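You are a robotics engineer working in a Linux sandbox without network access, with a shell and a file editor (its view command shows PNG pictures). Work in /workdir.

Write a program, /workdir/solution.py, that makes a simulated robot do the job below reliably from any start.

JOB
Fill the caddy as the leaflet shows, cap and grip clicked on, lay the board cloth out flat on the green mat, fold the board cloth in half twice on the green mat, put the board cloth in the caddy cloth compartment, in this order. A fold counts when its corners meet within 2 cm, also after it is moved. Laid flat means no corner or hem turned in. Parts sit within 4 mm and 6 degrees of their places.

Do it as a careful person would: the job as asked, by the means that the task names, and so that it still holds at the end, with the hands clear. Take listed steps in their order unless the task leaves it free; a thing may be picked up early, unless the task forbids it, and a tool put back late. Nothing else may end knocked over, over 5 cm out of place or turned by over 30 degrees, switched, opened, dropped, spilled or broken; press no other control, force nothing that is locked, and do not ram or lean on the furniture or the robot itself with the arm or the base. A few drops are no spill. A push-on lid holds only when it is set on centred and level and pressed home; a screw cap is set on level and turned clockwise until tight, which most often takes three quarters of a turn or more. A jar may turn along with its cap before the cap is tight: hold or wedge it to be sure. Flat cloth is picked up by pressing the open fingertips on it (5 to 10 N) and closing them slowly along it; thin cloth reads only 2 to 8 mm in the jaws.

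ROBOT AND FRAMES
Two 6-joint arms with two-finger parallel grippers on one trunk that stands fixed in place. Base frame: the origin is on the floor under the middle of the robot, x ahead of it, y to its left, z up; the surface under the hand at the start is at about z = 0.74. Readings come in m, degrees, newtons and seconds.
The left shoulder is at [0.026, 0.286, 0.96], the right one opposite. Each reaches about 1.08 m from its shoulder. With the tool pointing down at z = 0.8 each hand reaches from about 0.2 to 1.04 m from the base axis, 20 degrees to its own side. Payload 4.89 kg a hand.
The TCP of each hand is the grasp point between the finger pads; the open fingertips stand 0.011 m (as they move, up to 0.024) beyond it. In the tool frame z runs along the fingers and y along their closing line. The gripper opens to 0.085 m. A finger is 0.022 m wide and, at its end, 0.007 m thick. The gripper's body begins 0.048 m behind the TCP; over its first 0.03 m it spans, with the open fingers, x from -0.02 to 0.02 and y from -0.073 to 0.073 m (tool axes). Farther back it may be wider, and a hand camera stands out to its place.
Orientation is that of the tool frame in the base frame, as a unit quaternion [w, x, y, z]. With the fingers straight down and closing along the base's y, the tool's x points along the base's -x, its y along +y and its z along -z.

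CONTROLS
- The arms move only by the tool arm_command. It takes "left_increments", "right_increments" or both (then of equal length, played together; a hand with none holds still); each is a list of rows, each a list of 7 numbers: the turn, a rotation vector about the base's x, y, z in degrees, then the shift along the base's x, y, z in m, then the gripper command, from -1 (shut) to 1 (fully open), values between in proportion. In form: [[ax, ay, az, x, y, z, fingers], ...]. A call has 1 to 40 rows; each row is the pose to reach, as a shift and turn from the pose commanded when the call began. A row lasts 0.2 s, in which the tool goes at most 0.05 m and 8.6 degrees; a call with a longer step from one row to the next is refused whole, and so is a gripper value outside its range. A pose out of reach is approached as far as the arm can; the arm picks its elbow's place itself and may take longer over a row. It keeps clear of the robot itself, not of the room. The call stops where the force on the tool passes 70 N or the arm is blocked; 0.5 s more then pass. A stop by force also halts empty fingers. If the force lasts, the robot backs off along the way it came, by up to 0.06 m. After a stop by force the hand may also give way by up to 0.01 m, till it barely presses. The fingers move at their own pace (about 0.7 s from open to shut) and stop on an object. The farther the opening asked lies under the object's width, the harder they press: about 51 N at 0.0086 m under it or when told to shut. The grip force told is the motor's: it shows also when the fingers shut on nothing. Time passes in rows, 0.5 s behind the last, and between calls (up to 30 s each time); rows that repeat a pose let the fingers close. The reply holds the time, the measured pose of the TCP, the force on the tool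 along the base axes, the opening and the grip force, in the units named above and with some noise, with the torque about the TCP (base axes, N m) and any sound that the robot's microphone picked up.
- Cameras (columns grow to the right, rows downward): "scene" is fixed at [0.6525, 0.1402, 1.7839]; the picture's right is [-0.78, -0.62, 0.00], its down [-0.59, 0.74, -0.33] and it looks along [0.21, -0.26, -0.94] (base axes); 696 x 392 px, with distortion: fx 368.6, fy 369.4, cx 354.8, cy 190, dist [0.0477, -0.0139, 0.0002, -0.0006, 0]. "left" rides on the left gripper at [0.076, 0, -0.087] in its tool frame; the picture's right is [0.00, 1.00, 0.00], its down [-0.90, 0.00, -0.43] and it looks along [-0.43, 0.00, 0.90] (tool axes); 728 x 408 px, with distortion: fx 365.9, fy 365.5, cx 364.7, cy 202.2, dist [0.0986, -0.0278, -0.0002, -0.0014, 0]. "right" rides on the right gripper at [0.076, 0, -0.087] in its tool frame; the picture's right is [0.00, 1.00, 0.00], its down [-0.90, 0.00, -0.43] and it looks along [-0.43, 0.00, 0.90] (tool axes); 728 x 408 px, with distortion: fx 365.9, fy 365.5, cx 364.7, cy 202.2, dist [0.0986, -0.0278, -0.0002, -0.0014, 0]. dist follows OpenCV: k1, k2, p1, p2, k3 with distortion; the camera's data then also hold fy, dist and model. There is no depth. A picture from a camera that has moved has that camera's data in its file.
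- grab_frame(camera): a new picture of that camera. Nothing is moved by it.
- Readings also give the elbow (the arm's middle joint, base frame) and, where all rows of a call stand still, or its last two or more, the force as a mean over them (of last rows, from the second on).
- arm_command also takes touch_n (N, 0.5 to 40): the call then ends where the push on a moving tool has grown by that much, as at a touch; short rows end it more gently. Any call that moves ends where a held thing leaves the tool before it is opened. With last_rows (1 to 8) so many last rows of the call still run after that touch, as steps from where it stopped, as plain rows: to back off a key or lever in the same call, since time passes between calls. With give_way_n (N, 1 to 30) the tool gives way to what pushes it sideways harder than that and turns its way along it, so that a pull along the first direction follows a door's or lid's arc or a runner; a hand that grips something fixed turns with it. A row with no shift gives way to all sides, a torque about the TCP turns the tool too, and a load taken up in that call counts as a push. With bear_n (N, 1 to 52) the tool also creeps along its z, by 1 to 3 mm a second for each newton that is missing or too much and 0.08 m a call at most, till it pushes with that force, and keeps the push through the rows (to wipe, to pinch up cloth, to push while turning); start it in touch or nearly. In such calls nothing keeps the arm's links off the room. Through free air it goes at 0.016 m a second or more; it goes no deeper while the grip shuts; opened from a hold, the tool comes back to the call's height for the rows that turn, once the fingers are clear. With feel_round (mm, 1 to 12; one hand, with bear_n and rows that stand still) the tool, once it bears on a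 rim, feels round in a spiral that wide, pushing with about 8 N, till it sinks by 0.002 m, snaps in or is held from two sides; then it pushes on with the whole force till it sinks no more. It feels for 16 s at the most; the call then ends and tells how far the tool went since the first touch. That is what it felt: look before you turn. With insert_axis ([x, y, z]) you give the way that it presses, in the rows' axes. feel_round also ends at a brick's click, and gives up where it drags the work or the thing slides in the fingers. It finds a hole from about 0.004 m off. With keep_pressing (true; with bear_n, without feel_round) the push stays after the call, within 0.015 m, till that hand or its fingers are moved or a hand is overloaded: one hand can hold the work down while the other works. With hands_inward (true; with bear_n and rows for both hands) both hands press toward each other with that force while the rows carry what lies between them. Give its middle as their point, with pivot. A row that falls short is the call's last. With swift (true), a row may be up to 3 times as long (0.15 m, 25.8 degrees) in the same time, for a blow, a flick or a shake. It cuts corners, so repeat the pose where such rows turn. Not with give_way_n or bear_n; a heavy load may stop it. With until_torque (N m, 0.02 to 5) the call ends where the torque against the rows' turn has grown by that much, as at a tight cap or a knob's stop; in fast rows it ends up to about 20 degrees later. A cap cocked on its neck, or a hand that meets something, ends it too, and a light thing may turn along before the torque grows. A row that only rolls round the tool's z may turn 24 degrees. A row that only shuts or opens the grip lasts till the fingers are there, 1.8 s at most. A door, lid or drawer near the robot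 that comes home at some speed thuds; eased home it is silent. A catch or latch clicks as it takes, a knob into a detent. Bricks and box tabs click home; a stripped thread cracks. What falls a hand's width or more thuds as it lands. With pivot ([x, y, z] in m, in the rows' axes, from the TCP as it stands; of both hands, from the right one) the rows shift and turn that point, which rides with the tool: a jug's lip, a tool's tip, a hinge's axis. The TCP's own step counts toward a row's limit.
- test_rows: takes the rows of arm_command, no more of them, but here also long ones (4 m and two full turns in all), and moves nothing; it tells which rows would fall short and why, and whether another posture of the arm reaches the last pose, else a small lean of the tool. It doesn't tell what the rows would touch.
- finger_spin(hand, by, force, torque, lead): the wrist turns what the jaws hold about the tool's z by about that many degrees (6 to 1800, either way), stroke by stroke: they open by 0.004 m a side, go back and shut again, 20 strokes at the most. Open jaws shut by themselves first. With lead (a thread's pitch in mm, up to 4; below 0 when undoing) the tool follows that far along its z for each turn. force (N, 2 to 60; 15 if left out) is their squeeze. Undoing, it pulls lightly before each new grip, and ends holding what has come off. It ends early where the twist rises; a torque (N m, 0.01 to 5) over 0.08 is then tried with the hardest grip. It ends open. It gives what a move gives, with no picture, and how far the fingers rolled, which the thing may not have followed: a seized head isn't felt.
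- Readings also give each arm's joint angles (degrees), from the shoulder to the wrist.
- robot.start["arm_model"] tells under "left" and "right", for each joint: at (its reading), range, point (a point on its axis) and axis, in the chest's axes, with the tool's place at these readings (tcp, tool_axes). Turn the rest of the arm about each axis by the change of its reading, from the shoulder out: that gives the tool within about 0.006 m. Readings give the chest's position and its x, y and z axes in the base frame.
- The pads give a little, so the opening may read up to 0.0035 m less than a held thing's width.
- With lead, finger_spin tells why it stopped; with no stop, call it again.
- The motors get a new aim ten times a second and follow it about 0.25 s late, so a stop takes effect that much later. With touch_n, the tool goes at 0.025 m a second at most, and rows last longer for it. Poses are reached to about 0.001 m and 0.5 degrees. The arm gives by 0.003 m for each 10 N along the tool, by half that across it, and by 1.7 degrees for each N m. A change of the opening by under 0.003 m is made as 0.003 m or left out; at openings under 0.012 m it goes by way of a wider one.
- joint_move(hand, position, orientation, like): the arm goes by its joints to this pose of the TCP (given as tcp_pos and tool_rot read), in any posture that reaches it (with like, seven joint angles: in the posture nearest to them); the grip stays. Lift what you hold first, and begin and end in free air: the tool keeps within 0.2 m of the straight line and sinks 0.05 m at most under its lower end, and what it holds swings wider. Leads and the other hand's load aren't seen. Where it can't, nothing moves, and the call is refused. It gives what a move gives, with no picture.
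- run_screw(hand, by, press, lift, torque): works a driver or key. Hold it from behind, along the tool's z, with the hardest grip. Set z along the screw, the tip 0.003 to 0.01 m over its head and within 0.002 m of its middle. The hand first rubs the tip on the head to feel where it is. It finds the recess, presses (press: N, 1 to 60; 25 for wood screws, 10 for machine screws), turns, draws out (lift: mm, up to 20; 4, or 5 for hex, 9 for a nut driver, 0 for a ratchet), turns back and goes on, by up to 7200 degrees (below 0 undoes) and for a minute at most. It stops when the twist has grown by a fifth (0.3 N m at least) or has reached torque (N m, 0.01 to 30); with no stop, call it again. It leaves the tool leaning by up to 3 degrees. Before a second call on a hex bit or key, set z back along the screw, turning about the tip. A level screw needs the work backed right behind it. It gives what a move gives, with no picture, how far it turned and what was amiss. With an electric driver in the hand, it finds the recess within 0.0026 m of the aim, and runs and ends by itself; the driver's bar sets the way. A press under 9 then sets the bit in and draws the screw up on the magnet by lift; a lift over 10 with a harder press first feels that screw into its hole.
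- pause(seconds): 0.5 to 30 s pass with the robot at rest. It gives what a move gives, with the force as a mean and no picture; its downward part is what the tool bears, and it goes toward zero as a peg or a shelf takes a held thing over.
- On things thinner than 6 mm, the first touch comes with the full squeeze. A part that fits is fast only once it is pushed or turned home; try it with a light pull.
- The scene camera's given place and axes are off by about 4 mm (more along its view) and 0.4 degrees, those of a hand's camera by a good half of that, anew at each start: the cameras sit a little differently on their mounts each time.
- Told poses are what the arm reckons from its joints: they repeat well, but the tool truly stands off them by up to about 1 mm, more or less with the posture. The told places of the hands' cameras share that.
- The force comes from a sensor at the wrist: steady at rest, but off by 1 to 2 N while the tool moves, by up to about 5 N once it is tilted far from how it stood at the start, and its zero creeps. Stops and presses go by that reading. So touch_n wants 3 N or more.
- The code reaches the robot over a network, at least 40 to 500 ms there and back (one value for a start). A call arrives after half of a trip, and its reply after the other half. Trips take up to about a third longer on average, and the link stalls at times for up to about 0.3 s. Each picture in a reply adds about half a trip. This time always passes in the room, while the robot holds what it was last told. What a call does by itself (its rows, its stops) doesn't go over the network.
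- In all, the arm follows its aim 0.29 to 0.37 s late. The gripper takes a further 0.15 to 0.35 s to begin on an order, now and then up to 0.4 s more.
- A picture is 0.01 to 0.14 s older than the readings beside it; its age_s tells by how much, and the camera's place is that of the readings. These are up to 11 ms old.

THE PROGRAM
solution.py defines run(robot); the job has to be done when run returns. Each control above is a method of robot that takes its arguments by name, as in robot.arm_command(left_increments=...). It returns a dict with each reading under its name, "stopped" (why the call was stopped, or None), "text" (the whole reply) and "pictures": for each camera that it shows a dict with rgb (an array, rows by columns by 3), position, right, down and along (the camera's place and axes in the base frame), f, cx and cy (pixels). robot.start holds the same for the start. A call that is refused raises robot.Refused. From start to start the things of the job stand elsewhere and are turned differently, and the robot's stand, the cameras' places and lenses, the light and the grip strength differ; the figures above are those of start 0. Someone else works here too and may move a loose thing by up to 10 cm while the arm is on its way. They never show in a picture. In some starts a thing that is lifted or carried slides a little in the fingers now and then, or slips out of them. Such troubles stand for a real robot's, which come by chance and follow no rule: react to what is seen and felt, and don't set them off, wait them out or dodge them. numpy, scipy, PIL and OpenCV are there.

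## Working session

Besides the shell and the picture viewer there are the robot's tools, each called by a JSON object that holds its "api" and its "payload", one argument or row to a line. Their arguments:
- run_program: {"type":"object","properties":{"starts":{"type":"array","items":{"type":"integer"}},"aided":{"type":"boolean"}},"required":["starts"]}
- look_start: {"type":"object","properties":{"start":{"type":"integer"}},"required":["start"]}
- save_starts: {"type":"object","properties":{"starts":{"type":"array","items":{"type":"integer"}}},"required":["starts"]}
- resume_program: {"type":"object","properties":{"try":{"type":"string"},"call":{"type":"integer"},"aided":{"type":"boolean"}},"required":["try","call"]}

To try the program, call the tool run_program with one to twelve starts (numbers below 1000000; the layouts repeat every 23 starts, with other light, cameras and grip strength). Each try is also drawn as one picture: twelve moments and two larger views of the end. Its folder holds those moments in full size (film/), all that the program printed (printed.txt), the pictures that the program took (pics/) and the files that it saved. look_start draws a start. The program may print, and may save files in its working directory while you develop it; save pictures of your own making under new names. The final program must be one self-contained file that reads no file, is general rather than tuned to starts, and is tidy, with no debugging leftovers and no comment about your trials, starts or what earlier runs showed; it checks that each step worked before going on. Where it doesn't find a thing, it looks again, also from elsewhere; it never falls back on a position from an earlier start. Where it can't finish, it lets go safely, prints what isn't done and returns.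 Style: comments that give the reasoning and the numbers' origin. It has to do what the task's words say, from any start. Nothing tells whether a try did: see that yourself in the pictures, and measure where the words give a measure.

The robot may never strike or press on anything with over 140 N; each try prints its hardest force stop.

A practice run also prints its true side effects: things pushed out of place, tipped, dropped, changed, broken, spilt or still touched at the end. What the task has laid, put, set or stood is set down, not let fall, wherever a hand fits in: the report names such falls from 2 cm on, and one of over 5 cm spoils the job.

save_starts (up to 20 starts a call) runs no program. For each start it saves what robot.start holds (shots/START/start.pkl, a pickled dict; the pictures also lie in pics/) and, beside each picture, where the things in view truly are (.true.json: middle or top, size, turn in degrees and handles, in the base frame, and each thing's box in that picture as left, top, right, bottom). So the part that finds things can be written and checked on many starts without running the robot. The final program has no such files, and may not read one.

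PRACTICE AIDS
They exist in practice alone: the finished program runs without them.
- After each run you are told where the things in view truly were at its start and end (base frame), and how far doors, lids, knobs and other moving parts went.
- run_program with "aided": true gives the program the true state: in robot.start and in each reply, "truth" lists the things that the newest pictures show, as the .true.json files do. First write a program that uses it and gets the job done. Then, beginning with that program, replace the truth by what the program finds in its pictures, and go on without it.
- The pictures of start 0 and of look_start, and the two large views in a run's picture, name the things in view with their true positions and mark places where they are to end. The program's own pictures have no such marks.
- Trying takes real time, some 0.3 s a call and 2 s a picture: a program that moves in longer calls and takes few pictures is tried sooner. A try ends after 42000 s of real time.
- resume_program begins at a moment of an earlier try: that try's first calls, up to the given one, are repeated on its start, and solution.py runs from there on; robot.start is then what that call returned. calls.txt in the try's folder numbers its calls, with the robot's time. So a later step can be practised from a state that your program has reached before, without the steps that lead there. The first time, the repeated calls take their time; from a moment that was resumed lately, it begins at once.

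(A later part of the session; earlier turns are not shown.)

{"api": "run_program", "payload": {
  "starts": [2,3,5,6,7,9,10,11,12,13],
  "aided": true
}}

```text
start 2: the program ran to its end; ended at 910 s after 351 calls; force stops 0; side effects: none; picture: runs/079_start2/film.png
truly, at the start (base frame, m): kit caddy middle [0.76, -0.118, 0.759], turned -177.0 degrees; kit pen middle [0.945, -0.428, 0.812], turned -90.0 degrees; kit pen middle [0.945, -0.336, 0.812], turned -90.0 degrees; kit pen middle [0.945, -0.474, 0.812], turned -90.0 degrees; kit pen middle [0.945, -0.382, 0.812], turned -90.0 degrees; cleaner bottle middle [0.968, -0.253, 0.798], turned -42.0 degrees; eraser pad middle [0.825, -0.399, 0.751], turned -119.0 degrees; spray cap middle [1.024, -0.455, 0.755], turned 141.0 degrees; eraser grip middle [0.737, -0.581, 0.751], turned 166.0 degrees; board cloth middle [0.87, 0.356, 0.76], its own corners [[0.759, 0.319, 0.741], [0.872, 0.333, 0.741], [0.947, 0.454, 0.741], [0.874, 0.292, 0.742]], 23% lying open; green mat top [0.835, 0.108, 0.742], turned -90.0 degrees; caddy cloth compartment top [0.758, -0.066, 0.746], turned -177.0 degrees
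truly, at the end (base frame, m): kit caddy middle [0.755, -0.288, 0.758], turned -90.0 degrees; kit pen middle [0.945, -0.428, 0.812], turned -90.0 degrees; kit pen middle [0.945, -0.336, 0.812], turned -90.0 degrees; kit pen middle [0.945, -0.474, 0.812], turned -90.0 degrees; kit pen middle [0.945, -0.382, 0.812], turned -90.0 degrees; cleaner bottle middle [0.968, -0.253, 0.798], turned -42.0 degrees; eraser pad middle [0.826, -0.459, 0.751], turned -131.0 degrees; spray cap middle [1.024, -0.455, 0.755], turned 141.0 degrees; eraser grip middle [0.737, -0.581, 0.751], turned 166.0 degrees; board cloth middle [0.76, 0.082, 0.749], its own corners [[0.942, 0.17, 0.75], [0.654, 0.232, 0.744], [0.624, -0.05, 0.747], [0.835, 0.047, 0.748]], 68% lying open; green mat top [0.835, 0.108, 0.742], turned -90.0 degrees; caddy cloth compartment top [0.703, -0.288, 0.744], turned -90.0 degrees
FLAT 215
FOLD1 [0.005 0.006]
SPOILT
FLAT 426
FOLD1 [0.004 0.005]
FOLD2 [0.01] 525
RELAID [0.032] 598
TROUBLE time cap

start 3: the program ran to its end; ended at 482 s after 188 calls; force stops 3, the hardest at 108 N; side effects: care cloth is still touched; picture: runs/079_start3/film.png
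truly, at the start (base frame, m): kit caddy middle [0.765, -0.004, 0.76], turned -161.0 degrees; kit pen middle [0.945, -0.328, 0.812], turned -90.0 degrees; kit pen middle [0.945, -0.236, 0.812], turned -90.0 degrees; kit pen middle [0.945, -0.374, 0.812], turned -90.0 degrees; kit pen middle [0.945, -0.282, 0.812], turned -90.0 degrees; cleaner bottle middle [0.837, -0.258, 0.798], turned -160.0 degrees; eraser pad middle [0.697, -0.271, 0.751], turned -45.0 degrees; spray cap middle [1.033, -0.386, 0.755], turned -31.0 degrees; eraser grip middle [0.875, -0.49, 0.751], turned -152.0 degrees; board cloth middle [0.877, 0.426, 0.759], its own corners [[0.771, 0.399, 0.741], [0.873, 0.407, 0.741], [0.978, 0.521, 0.741], [0.863, 0.364, 0.743]], 26% lying open; green mat top [0.835, 0.208, 0.742], turned -90.0 degrees; caddy cloth compartment top [0.748, 0.046, 0.746], turned -161.0 degrees
truly, at the end (base frame, m): kit caddy middle [0.755, -0.187, 0.758], turned -90.0 degrees; kit pen middle [0.945, -0.328, 0.812], turned -90.0 degrees; kit pen middle [0.945, -0.236, 0.812], turned -90.0 degrees; kit pen middle [0.945, -0.374, 0.812], turned -90.0 degrees; kit pen middle [0.945, -0.282, 0.812], turned -90.0 degrees; cleaner bottle middle [0.882, -0.312, 0.798], turned 154.0 degrees; eraser pad middle [0.681, -0.356, 0.751], turned -21.0 degrees; spray cap middle [1.033, -0.386, 0.755], turned -31.0 degrees; eraser grip middle [0.875, -0.49, 0.751], turned -152.0 degrees; board cloth middle [0.617, 0.094, 0.791], its own corners [[0.627, 0.159, 0.777], [0.667, 0.176, 0.743], [0.663, 0.177, 0.745], [0.66, 0.101, 0.756]], 18% lying open; green mat top [0.835, 0.208, 0.742], turned -90.0 degrees; caddy cloth compartment top [0.703, -0.187, 0.744], turned -90.0 degrees
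FLAT 269
FOLD1 [0.004 0.01 ]
FOLD2 [0.015] 363
RELAID [0.021] 453
TROUBLE the right hand was stopped on its way

start 5: the program ran to its end; ended at 953 s after 369 calls; force stops 0; side effects: none; picture: runs/079_start5/film.png
truly, at the start (base frame, m): kit caddy middle [0.852, -0.216, 0.759], turned 103.0 degrees; kit pen middle [0.945, -0.528, 0.812], turned -90.0 degrees; kit pen middle [0.945, -0.436, 0.812], turned -90.0 degrees; kit pen middle [0.945, -0.574, 0.812], turned -90.0 degrees; kit pen middle [0.945, -0.482, 0.812], turned -90.0 degrees; cleaner bottle middle [0.652, -0.519, 0.798], turned 86.0 degrees; eraser pad middle [0.814, -0.468, 0.751], turned 1.0 degrees; spray cap middle [0.998, -0.539, 0.755], turned -129.0 degrees; eraser grip middle [0.866, -0.66, 0.751], turned -68.0 degrees; board cloth middle [0.836, 0.192, 0.763], its own corners [[0.731, 0.125, 0.745], [0.826, 0.184, 0.741], [0.894, 0.309, 0.743], [0.846, 0.125, 0.743]], 22% lying open; green mat top [0.835, 0.008, 0.742], turned -90.0 degrees; caddy cloth compartment top [0.903, -0.204, 0.746], turned 103.0 degrees
truly, at the end (base frame, m): kit caddy middle [0.757, -0.3, 0.758], turned -90.0 degrees; kit pen middle [0.945, -0.528, 0.812], turned -90.0 degrees; kit pen middle [0.945, -0.436, 0.812], turned -90.0 degrees; kit pen middle [0.945, -0.574, 0.812], turned -90.0 degrees; kit pen middle [0.945, -0.482, 0.812], turned -90.0 degrees; cleaner bottle middle [0.675, -0.548, 0.798], turned 50.0 degrees; eraser pad middle [0.973, -0.305, 0.751], turned 17.0 degrees; spray cap middle [0.998, -0.539, 0.755], turned -129.0 degrees; eraser grip middle [0.866, -0.66, 0.751], turned -68.0 degrees; board cloth middle [0.659, 0.007, 0.732], its own corners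 [[0.794, -0.14, 0.754], [0.556, -0.122, 0.678], [0.557, 0.153, 0.671], [0.788, 0.143, 0.758]], 78% lying open; green mat top [0.835, 0.008, 0.742], turned -90.0 degrees; caddy cloth compartment top [0.705, -0.3, 0.744], turned -90.0 degrees
FLAT 449
FOLD1 [0.006 0.006]
FOLD2 [0.019] 536
RELAID [0.032] 614
TROUBLE time cap

start 6: the program ran to its end; ended at 912 s after 308 calls; force stops 0; side effects: none; picture: runs/079_start6/film.png
truly, at the start (base frame, m): kit caddy middle [0.814, -0.053, 0.76], turned -120.0 degrees; kit pen middle [0.945, -0.428, 0.812], turned -90.0 degrees; kit pen middle [0.945, -0.336, 0.812], turned -90.0 degrees; kit pen middle [0.945, -0.474, 0.812], turned -90.0 degrees; kit pen middle [0.945, -0.382, 0.812], turned -90.0 degrees; cleaner bottle middle [1.032, -0.283, 0.798], turned 111.0 degrees; eraser pad middle [1.009, -0.597, 0.751], turned -135.0 degrees; spray cap middle [0.739, -0.352, 0.755], turned 40.0 degrees; eraser grip middle [0.786, -0.541, 0.751], turned -32.0 degrees; board cloth middle [0.824, 0.338, 0.76], its own corners [[0.771, 0.249, 0.744], [0.809, 0.329, 0.741], [0.829, 0.483, 0.741], [0.876, 0.272, 0.745]], 20% lying open; green mat top [0.835, 0.108, 0.742], turned -90.0 degrees; caddy cloth compartment top [0.769, -0.026, 0.746], turned -120.0 degrees
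truly, at the end (base frame, m): kit caddy middle [0.755, -0.295, 0.758], turned -90.0 degrees; kit pen middle [0.945, -0.428, 0.812], turned -90.0 degrees; kit pen middle [0.945, -0.336, 0.812], turned -90.0 degrees; kit pen middle [0.945, -0.474, 0.812], turned -90.0 degrees; kit pen middle [0.945, -0.382, 0.812], turned -90.0 degrees; cleaner bottle middle [1.032, -0.283, 0.798], turned 111.0 degrees; eraser pad middle [1.009, -0.597, 0.751], turned -135.0 degrees; spray cap middle [0.753, -0.431, 0.755], turned 46.0 degrees; eraser grip middle [0.786, -0.541, 0.751], turned -32.0 degrees; board cloth middle [0.706, 0.086, 0.75], its own corners [[0.789, 0.033, 0.743], [0.645, 0.274, 0.754], [0.847, 0.144, 0.743], [0.743, -0.046, 0.743]], 49% lying open; green mat top [0.835, 0.108, 0.742], turned -90.0 degrees; caddy cloth compartment top [0.703, -0.295, 0.744], turned -90.0 degrees
FLAT 507
FOLD1 [0.008 0.013]
FOLD2 [0.018] 609
RELAID [0.034] 706
SPOILT
TROUBLE time cap

start 7: the program ran to its end; ended at 952 s after 347 calls; force stops 2, the hardest at 107 N; side effects: care pad on the floor; picture: runs/079_start7/film.png
truly, at the start (base frame, m): kit caddy middle [0.852, -0.168, 0.758], turned 89.0 degrees; kit pen middle [0.945, -0.428, 0.812], turned -90.0 degrees; kit pen middle [0.945, -0.336, 0.812], turned -90.0 degrees; kit pen middle [0.945, -0.474, 0.812], turned -90.0 degrees; kit pen middle [0.945, -0.382, 0.812], turned -90.0 degrees; cleaner bottle middle [0.76, -0.556, 0.798], turned 147.0 degrees; eraser pad middle [0.667, -0.383, 0.751], turned -44.0 degrees; spray cap middle [0.872, -0.501, 0.755], turned 79.0 degrees; eraser grip middle [0.817, -0.414, 0.751], turned -89.0 degrees; board cloth middle [0.788, 0.344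, 0.759], its own corners [[0.676, 0.307, 0.741], [0.779, 0.323, 0.741], [0.885, 0.449, 0.741], [0.791, 0.267, 0.744]], 26% lying open; green mat top [0.835, 0.108, 0.742], turned -90.0 degrees; caddy cloth compartment top [0.904, -0.169, 0.744], turned 89.0 degrees
truly, at the end (base frame, m): kit caddy middle [0.759, -0.289, 0.758], turned -90.0 degrees; kit pen middle [0.945, -0.428, 0.812], turned -90.0 degrees; kit pen middle [0.945, -0.336, 0.812], turned -90.0 degrees; kit pen middle [0.945, -0.474, 0.812], turned -90.0 degrees; kit pen middle [0.945, -0.382, 0.812], turned -90.0 degrees; cleaner bottle middle [0.76, -0.556, 0.798], turned 147.0 degrees; eraser pad middle [-0.02, -0.378, 0.023], turned 169.0 degrees; spray cap middle [0.872, -0.501, 0.755], turned 79.0 degrees; eraser grip middle [0.763, -0.489, 0.751], turned -27.0 degrees; board cloth middle [0.603, 0.014, 0.756], its own corners [[0.618, 0.045, 0.744], [0.643, 0.016, 0.749], [0.64, 0.072, 0.746], [0.638, 0.07, 0.744]], 19% lying open; green mat top [0.835, 0.108, 0.742], turned -90.0 degrees; caddy cloth compartment top [0.707, -0.289, 0.744], turned -90.0 degrees
FLAT 208
FOLD1 [0.003 0.004]
FOLD2 [0.011] 304
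RELAID [0.021] 396
RELAID [0.036] 484
FLAT 809
FOLD1 [0.006 0.007]
FOLD2 [0.014] 915
TROUBLE the right hand was stopped on its way

start 9: the program ran to its end; ended at 931 s after 295 calls; force stops 0; side effects: none; picture: runs/079_start9/film.png
truly, at the start (base frame, m): kit caddy middle [0.881, -0.304, 0.758], turned -89.0 degrees; kit pen middle [0.945, -0.528, 0.812], turned -90.0 degrees; kit pen middle [0.945, -0.436, 0.812], turned -90.0 degrees; kit pen middle [0.945, -0.574, 0.812], turned -90.0 degrees; kit pen middle [0.945, -0.482, 0.812], turned -90.0 degrees; cleaner bottle middle [0.956, -0.623, 0.798], turned 35.0 degrees; eraser pad middle [0.653, -0.49, 0.751], turned -156.0 degrees; spray cap middle [1.027, -0.49, 0.755], turned 69.0 degrees; eraser grip middle [0.789, -0.506, 0.751], turned -138.0 degrees; board cloth middle [0.882, 0.263, 0.758], its own corners [[0.772, 0.229, 0.742], [0.879, 0.228, 0.741], [0.927, 0.386, 0.745], [0.921, 0.161, 0.743]], 30% lying open; green mat top [0.835, 0.008, 0.742], turned -90.0 degrees; caddy cloth compartment top [0.829, -0.305, 0.744], turned -89.0 degrees
truly, at the end (base frame, m): kit caddy middle [0.754, -0.301, 0.758], turned -90.0 degrees; kit pen middle [0.945, -0.528, 0.812], turned -90.0 degrees; kit pen middle [0.945, -0.436, 0.812], turned -90.0 degrees; kit pen middle [0.945, -0.574, 0.812], turned -90.0 degrees; kit pen middle [0.945, -0.482, 0.812], turned -90.0 degrees; cleaner bottle middle [0.956, -0.623, 0.798], turned 35.0 degrees; eraser pad middle [0.653, -0.49, 0.751], turned -156.0 degrees; spray cap middle [1.027, -0.49, 0.755], turned 69.0 degrees; eraser grip middle [0.789, -0.506, 0.751], turned -138.0 degrees; board cloth middle [0.768, 0.15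, 0.754], its own corners [[0.64, 0.007, 0.743], [0.808, 0.225, 0.757], [0.827, 0.316, 0.741], [0.801, 0.176, 0.753]], 31% lying open; green mat top [0.835, 0.008, 0.742], turned -90.0 degrees; caddy cloth compartment top [0.702, -0.301, 0.744], turned -90.0 degrees
FLAT 490
FOLD1 [0.004 0.004]
FOLD2 [0.027] 595
RELAID [0.016] 690
SPOILT
TROUBLE time cap

start 10: the program ran to its end; ended at 805 s after 288 calls; force stops 0; side effects: none; picture: runs/079_start10/film.png
truly, at the start (base frame, m): kit caddy middle [0.822, -0.1, 0.76], turned -106.0 degrees; kit pen middle [0.945, -0.428, 0.812], turned -90.0 degrees; kit pen middle [0.945, -0.336, 0.812], turned -90.0 degrees; kit pen middle [0.945, -0.474, 0.812], turned -90.0 degrees; kit pen middle [0.945, -0.382, 0.812], turned -90.0 degrees; cleaner bottle middle [1.066, -0.397, 0.798], turned -2.0 degrees; eraser pad middle [0.779, -0.343, 0.751], turned 131.0 degrees; spray cap middle [0.922, -0.547, 0.755], turned 94.0 degrees; eraser grip middle [0.724, -0.5, 0.751], turned -1.0 degrees; board cloth middle [0.864, 0.332, 0.757], its own corners [[0.749, 0.325, 0.741], [0.843, 0.33, 0.741], [0.994, 0.404, 0.741], [0.862, 0.266, 0.743]], 27% lying open; green mat top [0.835, 0.108, 0.742], turned -90.0 degrees; caddy cloth compartment top [0.772, -0.085, 0.746], turned -106.0 degrees
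truly, at the end (base frame, m): kit caddy middle [0.755, -0.287, 0.758], turned -90.0 degrees; kit pen middle [0.945, -0.428, 0.812], turned -90.0 degrees; kit pen middle [0.945, -0.336, 0.812], turned -90.0 degrees; kit pen middle [0.945, -0.474, 0.812], turned -90.0 degrees; kit pen middle [0.945, -0.382, 0.812], turned -90.0 degrees; cleaner bottle middle [1.066, -0.397, 0.798], turned -2.0 degrees; eraser pad middle [0.784, -0.417, 0.751], turned 180.0 degrees; spray cap middle [0.922, -0.547, 0.755], turned 94.0 degrees; eraser grip middle [0.724, -0.5, 0.751], turned -1.0 degrees; board cloth middle [0.797, 0.023, 0.747], its own corners [[0.844, 0.106, 0.761], [0.878, 0.065, 0.743], [0.88, 0.085, 0.743], [0.875, 0.079, 0.745]], 28% lying open; green mat top [0.835, 0.108, 0.742], turned -90.0 degrees; caddy cloth compartment top [0.703, -0.287, 0.744], turned -90.0 degrees
FLAT 609
FOLD1 [0.014 0.026]
FOLD2 [0.025] 703
RELAID [0.056] 794
DONE

start 11: the program ran to its end; ended at 918 s after 331 calls; force stops 0; side effects: none; picture: runs/079_start11/film.png
truly, at the start (base frame, m): kit caddy middle [0.781, -0.127, 0.76], turned 167.0 degrees; kit pen middle [0.945, -0.428, 0.812], turned -90.0 degrees; kit pen middle [0.945, -0.336, 0.812], turned -90.0 degrees; kit pen middle [0.945, -0.474, 0.812], turned -90.0 degrees; kit pen middle [0.945, -0.382, 0.812], turned -90.0 degrees; cleaner bottle middle [0.87, -0.523, 0.798], turned -34.0 degrees; eraser pad middle [0.756, -0.466, 0.751], turned 89.0 degrees; spray cap middle [0.966, -0.162, 0.755], turned -58.0 degrees; eraser grip middle [1.066, -0.376, 0.751], turned -135.0 degrees; board cloth middle [0.834, 0.303, 0.76], its own corners [[0.743, 0.262, 0.743], [0.836, 0.3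, 0.741], [0.885, 0.395, 0.749], [0.846, 0.228, 0.743]], 23% lying open; green mat top [0.835, 0.108, 0.742], turned -90.0 degrees; caddy cloth compartment top [0.793, -0.076, 0.746], turned 167.0 degrees
truly, at the end (base frame, m): kit caddy middle [0.758, -0.286, 0.758], turned -90.0 degrees; kit pen middle [0.945, -0.428, 0.812], turned -90.0 degrees; kit pen middle [0.945, -0.336, 0.812], turned -90.0 degrees; kit pen middle [0.945, -0.474, 0.812], turned -90.0 degrees; kit pen middle [0.945, -0.382, 0.812], turned -90.0 degrees; cleaner bottle middle [0.87, -0.523, 0.798], turned -34.0 degrees; eraser pad middle [0.784, -0.486, 0.751], turned 56.0 degrees; spray cap middle [0.966, -0.162, 0.755], turned -58.0 degrees; eraser grip middle [1.066, -0.376, 0.751], turned -135.0 degrees; board cloth middle [0.66, 0.109, 0.731], its own corners [[0.794, -0.039, 0.743], [0.798, 0.255, 0.743], [0.576, 0.257, 0.666], [0.574, -0.036, 0.666]], 78% lying open; green mat top [0.835, 0.108, 0.742], turned -90.0 degrees; caddy cloth compartment top [0.706, -0.286, 0.744], turned -90.0 degrees
FLAT 312
FOLD1 [0.006 0.013]
SPOILT
FLAT 734
FOLD1 [0.003 0.004]
SPOILT
TROUBLE time cap

start 12: the program ran to its end; ended at 945 s after 328 calls; force stops 0; side effects: none; picture: runs/079_start12/film.png
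truly, at the start (base frame, m): kit caddy middle [0.853, -0.157, 0.76], turned 156.0 degrees; kit pen middle [0.945, -0.478, 0.812], turned -90.0 degrees; kit pen middle [0.945, -0.386, 0.812], turned -90.0 degrees; kit pen middle [0.945, -0.524, 0.812], turned -90.0 degrees; kit pen middle [0.945, -0.432, 0.812], turned -90.0 degrees; cleaner bottle middle [1.102, -0.404, 0.798], turned 13.0 degrees; eraser pad middle [0.718, -0.5, 0.751], turned -18.0 degrees; spray cap middle [0.838, -0.606, 0.755], turned 59.0 degrees; eraser grip middle [0.686, -0.398, 0.751], turned -14.0 degrees; board cloth middle [0.832, 0.259, 0.759], its own corners [[0.74, 0.218, 0.743], [0.835, 0.244, 0.741], [0.939, 0.362, 0.741], [0.846, 0.171, 0.755]], 21% lying open; green mat top [0.835, 0.058, 0.742], turned -90.0 degrees; caddy cloth compartment top [0.874, -0.11, 0.746], turned 156.0 degrees
truly, at the end (base frame, m): kit caddy middle [0.751, -0.301, 0.758], turned -90.0 degrees; kit pen middle [0.945, -0.478, 0.812], turned -90.0 degrees; kit pen middle [0.945, -0.386, 0.812], turned -90.0 degrees; kit pen middle [0.945, -0.524, 0.812], turned -90.0 degrees; kit pen middle [0.945, -0.432, 0.812], turned -90.0 degrees; cleaner bottle middle [1.102, -0.404, 0.798], turned 13.0 degrees; eraser pad middle [0.72, -0.561, 0.751], turned -2.0 degrees; spray cap middle [0.838, -0.606, 0.755], turned 59.0 degrees; eraser grip middle [0.699, -0.513, 0.751], turned -2.0 degrees; board cloth middle [0.715, 0.074, 0.747], its own corners [[0.852, -0.02, 0.746], [0.771, 0.219, 0.743], [0.779, 0.159, 0.749], [0.702, -0.105, 0.744]], 58% lying open; green mat top [0.835, 0.058, 0.742], turned -90.0 degrees; caddy cloth compartment top [0.699, -0.3, 0.744], turned -90.0 degrees
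FLAT 266
FOLD1 [0.007 0.007]
SPOILT
FLAT 446
FOLD1 [0.004 0.008]
FOLD2 [0.012] 544
RELAID [0.01] 636
RELAID [0.056] 727
SPOILT
TROUBLE time cap

start 13: the program ran to its end; ended at 979 s after 320 calls; force stops 0; side effects: none; picture: runs/079_start13/film.png
truly, at the start (base frame, m): kit caddy middle [0.765, -0.077, 0.76], turned -157.0 degrees; kit pen middle [0.945, -0.428, 0.812], turned -90.0 degrees; kit pen middle [0.945, -0.336, 0.812], turned -90.0 degrees; kit pen middle [0.945, -0.474, 0.812], turned -90.0 degrees; kit pen middle [0.945, -0.382, 0.812], turned -90.0 degrees; cleaner bottle middle [0.974, -0.558, 0.798], turned 176.0 degrees; eraser pad middle [0.7, -0.323, 0.751], turned -18.0 degrees; spray cap middle [0.797, -0.525, 0.755], turned -133.0 degrees; eraser grip middle [0.837, -0.413, 0.751], turned 146.0 degrees; board cloth middle [0.836, 0.305, 0.762], its own corners [[0.749, 0.251, 0.743], [0.848, 0.287, 0.741], [0.877, 0.395, 0.743], [0.868, 0.23, 0.743]], 19% lying open; green mat top [0.835, 0.108, 0.742], turned -90.0 degrees; caddy cloth compartment top [0.744, -0.029, 0.746], turned -157.0 degrees
truly, at the end (base frame, m): kit caddy middle [0.753, -0.291, 0.758], turned -90.0 degrees; kit pen middle [0.945, -0.428, 0.812], turned -90.0 degrees; kit pen middle [0.945, -0.336, 0.812], turned -90.0 degrees; kit pen middle [0.945, -0.474, 0.812], turned -90.0 degrees; kit pen middle [0.945, -0.382, 0.812], turned -90.0 degrees; cleaner bottle middle [0.974, -0.558, 0.798], turned 176.0 degrees; eraser pad middle [0.678, -0.453, 0.751], turned -34.0 degrees; spray cap middle [0.797, -0.525, 0.755], turned -133.0 degrees; eraser grip middle [0.876, -0.454, 0.751], turned 126.0 degrees; board cloth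 middle [0.771, 0.107, 0.746], its own corners [[0.848, 0.239, 0.743], [0.846, 0.234, 0.745], [0.842, -0.028, 0.744], [0.84, -0.026, 0.743]], 48% lying open; green mat top [0.835, 0.108, 0.742], turned -90.0 degrees; caddy cloth compartment top [0.701, -0.292, 0.744], turned -90.0 degrees
FLAT 233
FOLD1 [0.005 0.011]
SPOILT
FLAT 882
FOLD1 [0.004 0.005]
SPOILT
TROUBLE time cap
```

```bash
cd /workdir && ls && ls src dev && wc -l src/* && ls runs | tail -20
```

```text
__pycache__
dev
pics
runs
shots
solution.py
src
start0
dev:
a.png
b.png
b.sh
back.py
build.sh
c1.py
cases.py
chk.py
chk_heap.py
cl.py
core.py
curl.py
curl2.py
e1.py
e10.py
e11.py
e12.py
e13.py
e14.py
e15.py
e16.py
e17.py
e18.py
e19.py
e2.py
e20.py
e21.py
e22.py
e23.py
e3.py
e4.py
e5.py
e6.py
e7.py
e8.py
e9.py
f_cloth_v1.py
g1.py
g2.py
k1.py
k2.py
lay.py
layers.py
lib0.py
m1.py
m2.py
mont.py
off.py
rect.py
rows.py
sheet.py
sheet0.png
sheet1.png
sheet2.png
sheet3.png
showc.py
sol065.py
src_076
src_077
stacks.py
sub.py
t_carry_corner.py
tile.py
v.py
v1.py
v10.py
v11.py
v12.py
v2.py
v3.py
v4.py
v5.py
v6.py
v7.py
v8.py
v9.py
w1.py
w2.py
w3.py
w4.py
x.py
x2.py

src:
a_base.py
b_things.py
c_eyes.py
c_see.py
d_kit.py
e_shape.py
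f_cloth.py
g_run.py
t_all.py
t_cloth.py
t_drag.py
t_draw.py
t_drop.py
t_f.py
t_kit.py
t_lib.py
t_res.py
t_survey.py
t_truth.py
t_x.py
z_dbg.py
   281 src/a_base.py
   154 src/b_things.py
   272 src/c_eyes.py
   235 src/c_see.py
   529 src/d_kit.py
    94 src/e_shape.py
   553 src/f_cloth.py
    19 src/g_run.py
    11 src/t_all.py
    13 src/t_cloth.py
     7 src/t_drag.py
    19 src/t_draw.py
    23 src/t_drop.py
    15 src/t_f.py
     8 src/t_kit.py
    38 src/t_lib.py
    11 src/t_res.py
    24 src/t_survey.py
    46 src/t_truth.py
    16 src/t_x.py
    16 src/z_dbg.py
  2384 total
078_start2
078_start3
078_start30
078_start34
078_start4
078_start40
078_start44
078_start5
078_start6
078_start8
079_start10
079_start11
079_start12
079_start13
079_start2
079_start3
079_start5
079_start6
079_start7
079_start9
```

```bash
cd /workdir && cat src/a_base.py src/z_dbg.py
```

```text
"""Fill the board-care caddy, then spread, fold and stow the board cloth.

Lengths are in metres, angles in degrees, forces in newtons, all in the base frame.
A pose is a pair (position, rotation matrix).
"""
import re
from collections import namedtuple
from itertools import permutations, product

import cv2
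import numpy as np
from scipy.optimize import linear_sum_assignment
from scipy.spatial.transform import Rotation
np.set_printoptions(precision=4, suppress=True, linewidth=170)  #DBG

LEFT, RIGHT = HANDS = ('left', 'right')
SIDE = {LEFT: -1, RIGHT: 1}
TABLE = 0.74
UP, DOWN = np.array([0., 0., 1.]), [0, 0, -1]


class Trouble(Exception):
    """A step that did not work, even after it was tried again."""


# ---------------------------------------------------------------- geometry

def unit(v):
    v = np.asarray(v, float)
    return v / np.maximum(np.linalg.norm(v, axis=-1, keepdims=True), 1e-12)


def norm(v):
    return np.linalg.norm(v, axis=-1)


def turn(vector):
    return Rotation.from_rotvec(vector, degrees=True).as_matrix()


def turn_of(R):
    return Rotation.from_matrix(R).as_rotvec(degrees=True)


def rx(angle):
    return turn(np.multiply.outer(angle, [1., 0., 0.]))


def ry(angle):
    return turn(np.multiply.outer(angle, [0., 1., 0.]))


def rz(angle):
    return turn(np.multiply.outer(angle, UP))


def at(xy, z):
    return np.array([xy[0], xy[1], z], float)


def bearing(v):
    return np.degrees(np.arctan2(v[1], v[0]))


def heading(angle):
    return np.array([np.cos(np.radians(angle)), np.sin(np.radians(angle))])


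def wrap(angle, period=360):
    return (angle + period / 2) % period - period / 2


def grid(*axes):
    """Every combination of the given values, one to a row."""
    return np.stack(np.meshgrid(*axes, indexing='ij'), -1).reshape(-1, len(axes)).astype(float)


def tool(spin=0., lean=0., roll=0.):
    """Fingers down, leaning toward the bearing `spin`, with the camera on the side behind."""
    return rz(spin) @ ry(-np.asarray(lean)) @ rx(roll) @ np.diag([-1., 1., -1.])


# ---------------------------------------------------------------- the arms' shape

# From robot.start["arm_model"]: the first joints stand here, upper arm and forearm span 0.817,
# the wrist is set off by 0.134 and 0.1, and the TCP lies 0.242 beyond it.
BASE = {LEFT: np.array([0.06, 0.42, 0.96]), RIGHT: np.array([0.06, -0.42, 0.96])}
MAX_STRETCH, MAX_ROLL = 0.806, 172
CAMERA, SIGHT = np.array([0.076, 0., -0.087]), unit([-0.43, 0., 0.90])
OPEN = 0.085


def wrist(hand, p, z):
    """The wrist's centre, the normal of the arm's plane and the middle wrist joint's axis."""
    centre = p - 0.242 * z
    d = centre - BASE[hand]
    offset = np.arcsin(np.minimum(0.134 / np.hypot(d[..., 0], d[..., 1]), 1))
    swing = np.arctan2(d[..., 1], d[..., 0]) - SIDE[hand] * offset
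    normal = np.stack([-np.sin(swing), np.cos(swing), 0 * swing], -1)
    return centre, normal, unit(np.cross(z, normal))


def posture(hand, p, R):
    """How far the arm is stretched, and how far its last joint is rolled."""
    z, x = R[..., 2], R[..., 0]
    centre, normal, axis = wrist(hand, p, z)
    stretch = norm(centre - 0.1 * axis - SIDE[hand] * 0.134 * normal - BASE[hand])
    return stretch, np.degrees(np.arctan2((np.cross(axis, x) * z).sum(-1), -(axis * x).sum(-1)))


def in_reach(hand, p, R):
    stretch, roll = posture(hand, p, R)
    return (stretch < MAX_STRETCH) & (abs(roll) < MAX_ROLL)


def rolled(hand, p, z, roll):
    """The orientation that has its fingers along z and the last joint at that roll."""
    x = turn(-z * roll) @ -wrist(hand, p, z)[2]
    return np.stack([x, np.cross(z, x), z], -1)


def tip(gap):
    """How far the fingertips stand beyond the TCP: they swing on 57 mm links, 11 to 24.5 mm."""
    return -0.0323 + np.sqrt(0.057 ** 2 - (gap / 2 - 0.005) ** 2)


def clearance(hand, p, R, gap, balls):
    """For each pose, the least room between the hand or forearm and the balls (x, y, z, radius)."""
    if not len(balls):
        return np.ones(len(p))
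    X = balls[:, :3].astype(np.float32)
    q = ((X - p[:, None]) @ R).astype(np.float32)
    q[..., 1] = abs(q[..., 1])

    def box(low, high):
        return norm(np.maximum(np.maximum(np.float32(low) - q, q - np.float32(high)), 0))

    def link(a, b):
        d, e = X - a[:, None], (b - a)[:, None]
        share = np.clip((d * e).sum(-1) / (e * e).sum(-1), 0, 1)
        return norm(d - share[..., None] * e) - 0.045

    centre, normal, axis = wrist(hand, p, R[..., 2])
    bend = centre - 0.1 * axis
    forearm = bend - SIDE[hand] * 0.134 * normal
    barrel = np.hypot(np.maximum(norm(q[..., :2]) - 0.039, 0),
                      np.maximum(abs(q[..., 2] + 0.18) - 0.105, 0))
    room = np.min([box([-0.011, gap / 2, -0.03], [0.011, gap / 2 + 0.012, tip(gap)]),  # fingers
                   box([-0.02, 0, -0.08], [0.02, gap / 2 + 0.03, -0.03]),              # knuckles
                   box([0.03, 0, -0.125], [0.10, 0.022, -0.07]),                       # camera
                   box([-0.056, 0, -0.128], [0, 0.018, -0.084]),                       # plug box
                   barrel, link(centre + 0.02 * axis, bend), link(bend, forearm),
                   link(forearm, forearm + 0.2 * unit(BASE[hand] - forearm))], 0)
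    return (room - balls[:, 3]).min(1)


def lowest(p, R, gap):
    """The height of the hand's lowest point."""
    corners = np.vstack([grid([-0.011, 0.011], [-gap / 2 - 0.007, gap / 2 + 0.007], [tip(gap)]),
                         grid([-0.02, 0.02], [-gap / 2 - 0.03, gap / 2 + 0.03], [-0.03]),
                         grid([-0.056, 0.10], [-0.022, 0.022], [-0.075]),
                         grid([-0.04, 0.04], [-0.04, 0.04], [-0.08, -0.28])])
    return p[..., 2] + (R[..., 2, :] @ corners.T).min(-1)


# ---------------------------------------------------------------- moving

class Arms:
    """Moves to poses in the base frame, on top of the robot's rows of increments."""

    def __init__(self, robot):
        self.robot, self.last = robot, robot.start
        self.gap = {hand: OPEN for hand in HANDS}   # the openings asked for
        self.heard = ''
        self.rest = {}      # the rows that a stop has left over

    def pos(self, hand):
        return np.array(self.last[hand + '_tcp_pos'])

    def rot(self, hand):
        return Rotation.from_quat(np.roll(self.last[hand + '_tool_rot'], -1)).as_matrix()

    def pose(self, hand):
        return self.pos(hand), self.rot(hand)

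    def opening(self, hand):
        return self.last[hand + '_finger_gap']

    def force(self, hand):
        return np.array(self.last.get(hand + '_mean force', self.last[hand + '_force']))

    def torque(self, hand):
        return np.array(self.last[hand + '_wrist_torque'])

    def send(self, paths, gaps=None, **options):
        """Play one pose to a row for each hand. True if every row was reached."""
        gaps, done = gaps or {}, 0
        count = len(next(iter(paths.values())))
        finished = True
        while done < count and finished:
            rows = {}
            for hand, path in paths.items():
                p0, R0 = self.pose(hand)
                rows[hand] = []
                for k in range(done, min(done + 40, count)):
                    swing = turn_of(path[k][1] @ R0.T)
                    if norm(swing) > 165:   # a rotation vector would jump at half a turn
                        break
                    gap = gaps[hand][k] if hand in gaps else self.gap[hand]
                    rows[hand].append([*map(float, swing), *map(float, path[k][0] - p0),
                                       float(np.clip(2 * gap / OPEN - 1, -1, 1))])
            size = min(map(len, rows.values()))
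            self.last = self.robot.arm_command(
                **{hand + '_increments': rows[hand][:size] for hand in rows}, **options)
            stop = re.search(r'row (\d+)', self.last['stopped'] or '')
            done += int(stop[1]) - 1 if stop else size
            self.heard += ''.join(line for line in self.last['text'].splitlines() if 'heard' in line)
            finished = not self.last['stopped'] and 'out of reach' not in self.last['text']
            self.tell(options)  #DBG
        self.gap.update({hand: gaps[hand][-1] for hand in gaps})
        self.rest = {hand: path[done:] for hand, path in paths.items()}
        return finished

    def tell(self, options):  #DBG
        for l in self.last['text'].split('\n'):  #DBG
            if 'force on the tool changed' in l or ('touch_n' in options and 'touch' in l and 'sound' not in l): continue  #DBG
            if any(w in l for w in ('reach', 'sound', 'heard', 'stopped', 'click', 'went', 'left the', 'meet')): dbg('   !', self.last['time'], l[:230])  #DBG

    def go(self, ways, step=0.045, hold=0, ease=False, **options):
        """Move each hand through its poses in straight lines, `step` to a row.

        The last joint's roll is blended, so that it never winds past its end. `hold` rows of
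        standing still follow. An orientation of None keeps the one before.
        """
        ways = {hand: [way] if isinstance(way, tuple) else way for hand, way in ways.items()}
        paths = {hand: [] for hand in ways}
        now = {hand: self.pose(hand) for hand in ways}
        for leg in zip(*ways.values()):
            goal = {hand: (np.array(p, float), now[hand][1] if R is None else R)
                    for hand, (p, R) in zip(ways, leg)}
            rolls = {hand: (posture(hand, *now[hand])[1], posture(hand, *goal[hand])[1])
                     for hand in ways}
            count = 1
            for hand in ways:
                length = norm(goal[hand][0] - now[hand][0])
                swing = np.degrees(np.arccos(min(1, now[hand][1][:, 2] @ goal[hand][1][:, 2])))
                # A row may turn by 8.6 degrees; the arm's own swing adds to the roll.
                count = max(count, length / step,
                            (abs(rolls[hand][1] - rolls[hand][0]) + swing) / 7.5 + 15 * length)
            count = int(np.ceil(count * (1.5 if ease else 1)))
            for hand in ways:
                (p0, R0), (p1, R1), (roll0, roll1) = now[hand], goal[hand], rolls[hand]
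                for t in np.arange(1, count + 1) / count:
                    t = t * t * (3 - 2 * t) if ease else t
                    p, z = p0 + t * (p1 - p0), unit(R0[:, 2] + t * (R1[:, 2] - R0[:, 2]))
                    paths[hand].append((p, rolled(hand, p, z, roll0 + t * (roll1 - roll0))))
            now = goal
        return self.send({hand: path + path[-1:] * hold for hand, path in paths.items()}, **options)

    def move(self, hand, *poses, **options):
        return self.go({hand: list(poses)}, **options)

    def travel(self, hand, *poses):
        """Move through free air, and come to rest."""
        if not self.move(hand, *poses, hold=1) and self.last['stopped']:
            raise Trouble(f'the {hand} hand was stopped on its way')

    def shift(self, hand, by, **options):
        return self.move(hand, (self.pos(hand) + by, None), **options)

    def grip(self, gaps, rows=1, hold=0, **options):
        """Bring the jaws to these openings, evenly over so many rows."""
        steps = {hand: [*np.linspace(self.gap[hand], gap, rows + 1)[1:], *[gap] * hold]
                 for hand, gap in gaps.items()}
        return self.send({hand: [self.pose(hand)] * (rows + hold) for hand in gaps}, steps, **options)

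    def picture(self, camera):
        reply = self.robot.grab_frame(camera=camera)
        self.truth = reply.get('truth')  #DBG
        keep(self, reply['pictures'][camera], camera)  #DBG
        return reply['pictures'][camera]
import pickle, os  #DBG
_LOG = []  #DBG
_N = [0]  #DBG
def dbg(*a, loud=False):  #DBG
    line = ' '.join(('%.4f' % x if isinstance(x, float) else str(x)) for x in a)  #DBG
    open('log.txt', 'a').write(line + '\n')  #DBG
    if loud: print(line)  #DBG
def keep(arms, pic, camera):  #DBG
    _N[0] += 1; name = 'v%03d_%s' % (_N[0], camera)  #DBG
    cv2.imwrite(name + '.png', pic['rgb'][:, :, ::-1])  #DBG
    pickle.dump(dict({k: v for k, v in pic.items() if k != 'rgb'}, truth=arms.truth, camera=camera, state={k: v for k, v in arms.last.items() if k.startswith(('left', 'right', 'time'))}), open(name + '.pkl', 'wb'))  #DBG
    dbg('  pic', name, arms.last['time'])  #DBG
AGAIN, CAP = 650, 900  #DBG
_RNG = np.random.default_rng(int.from_bytes(os.urandom(4), 'little'))  #DBG
def pick(name, *values):  #DBG
    v = values[_RNG.integers(len(values))]; dbg('PICK', name, v); return v  #DBG
```

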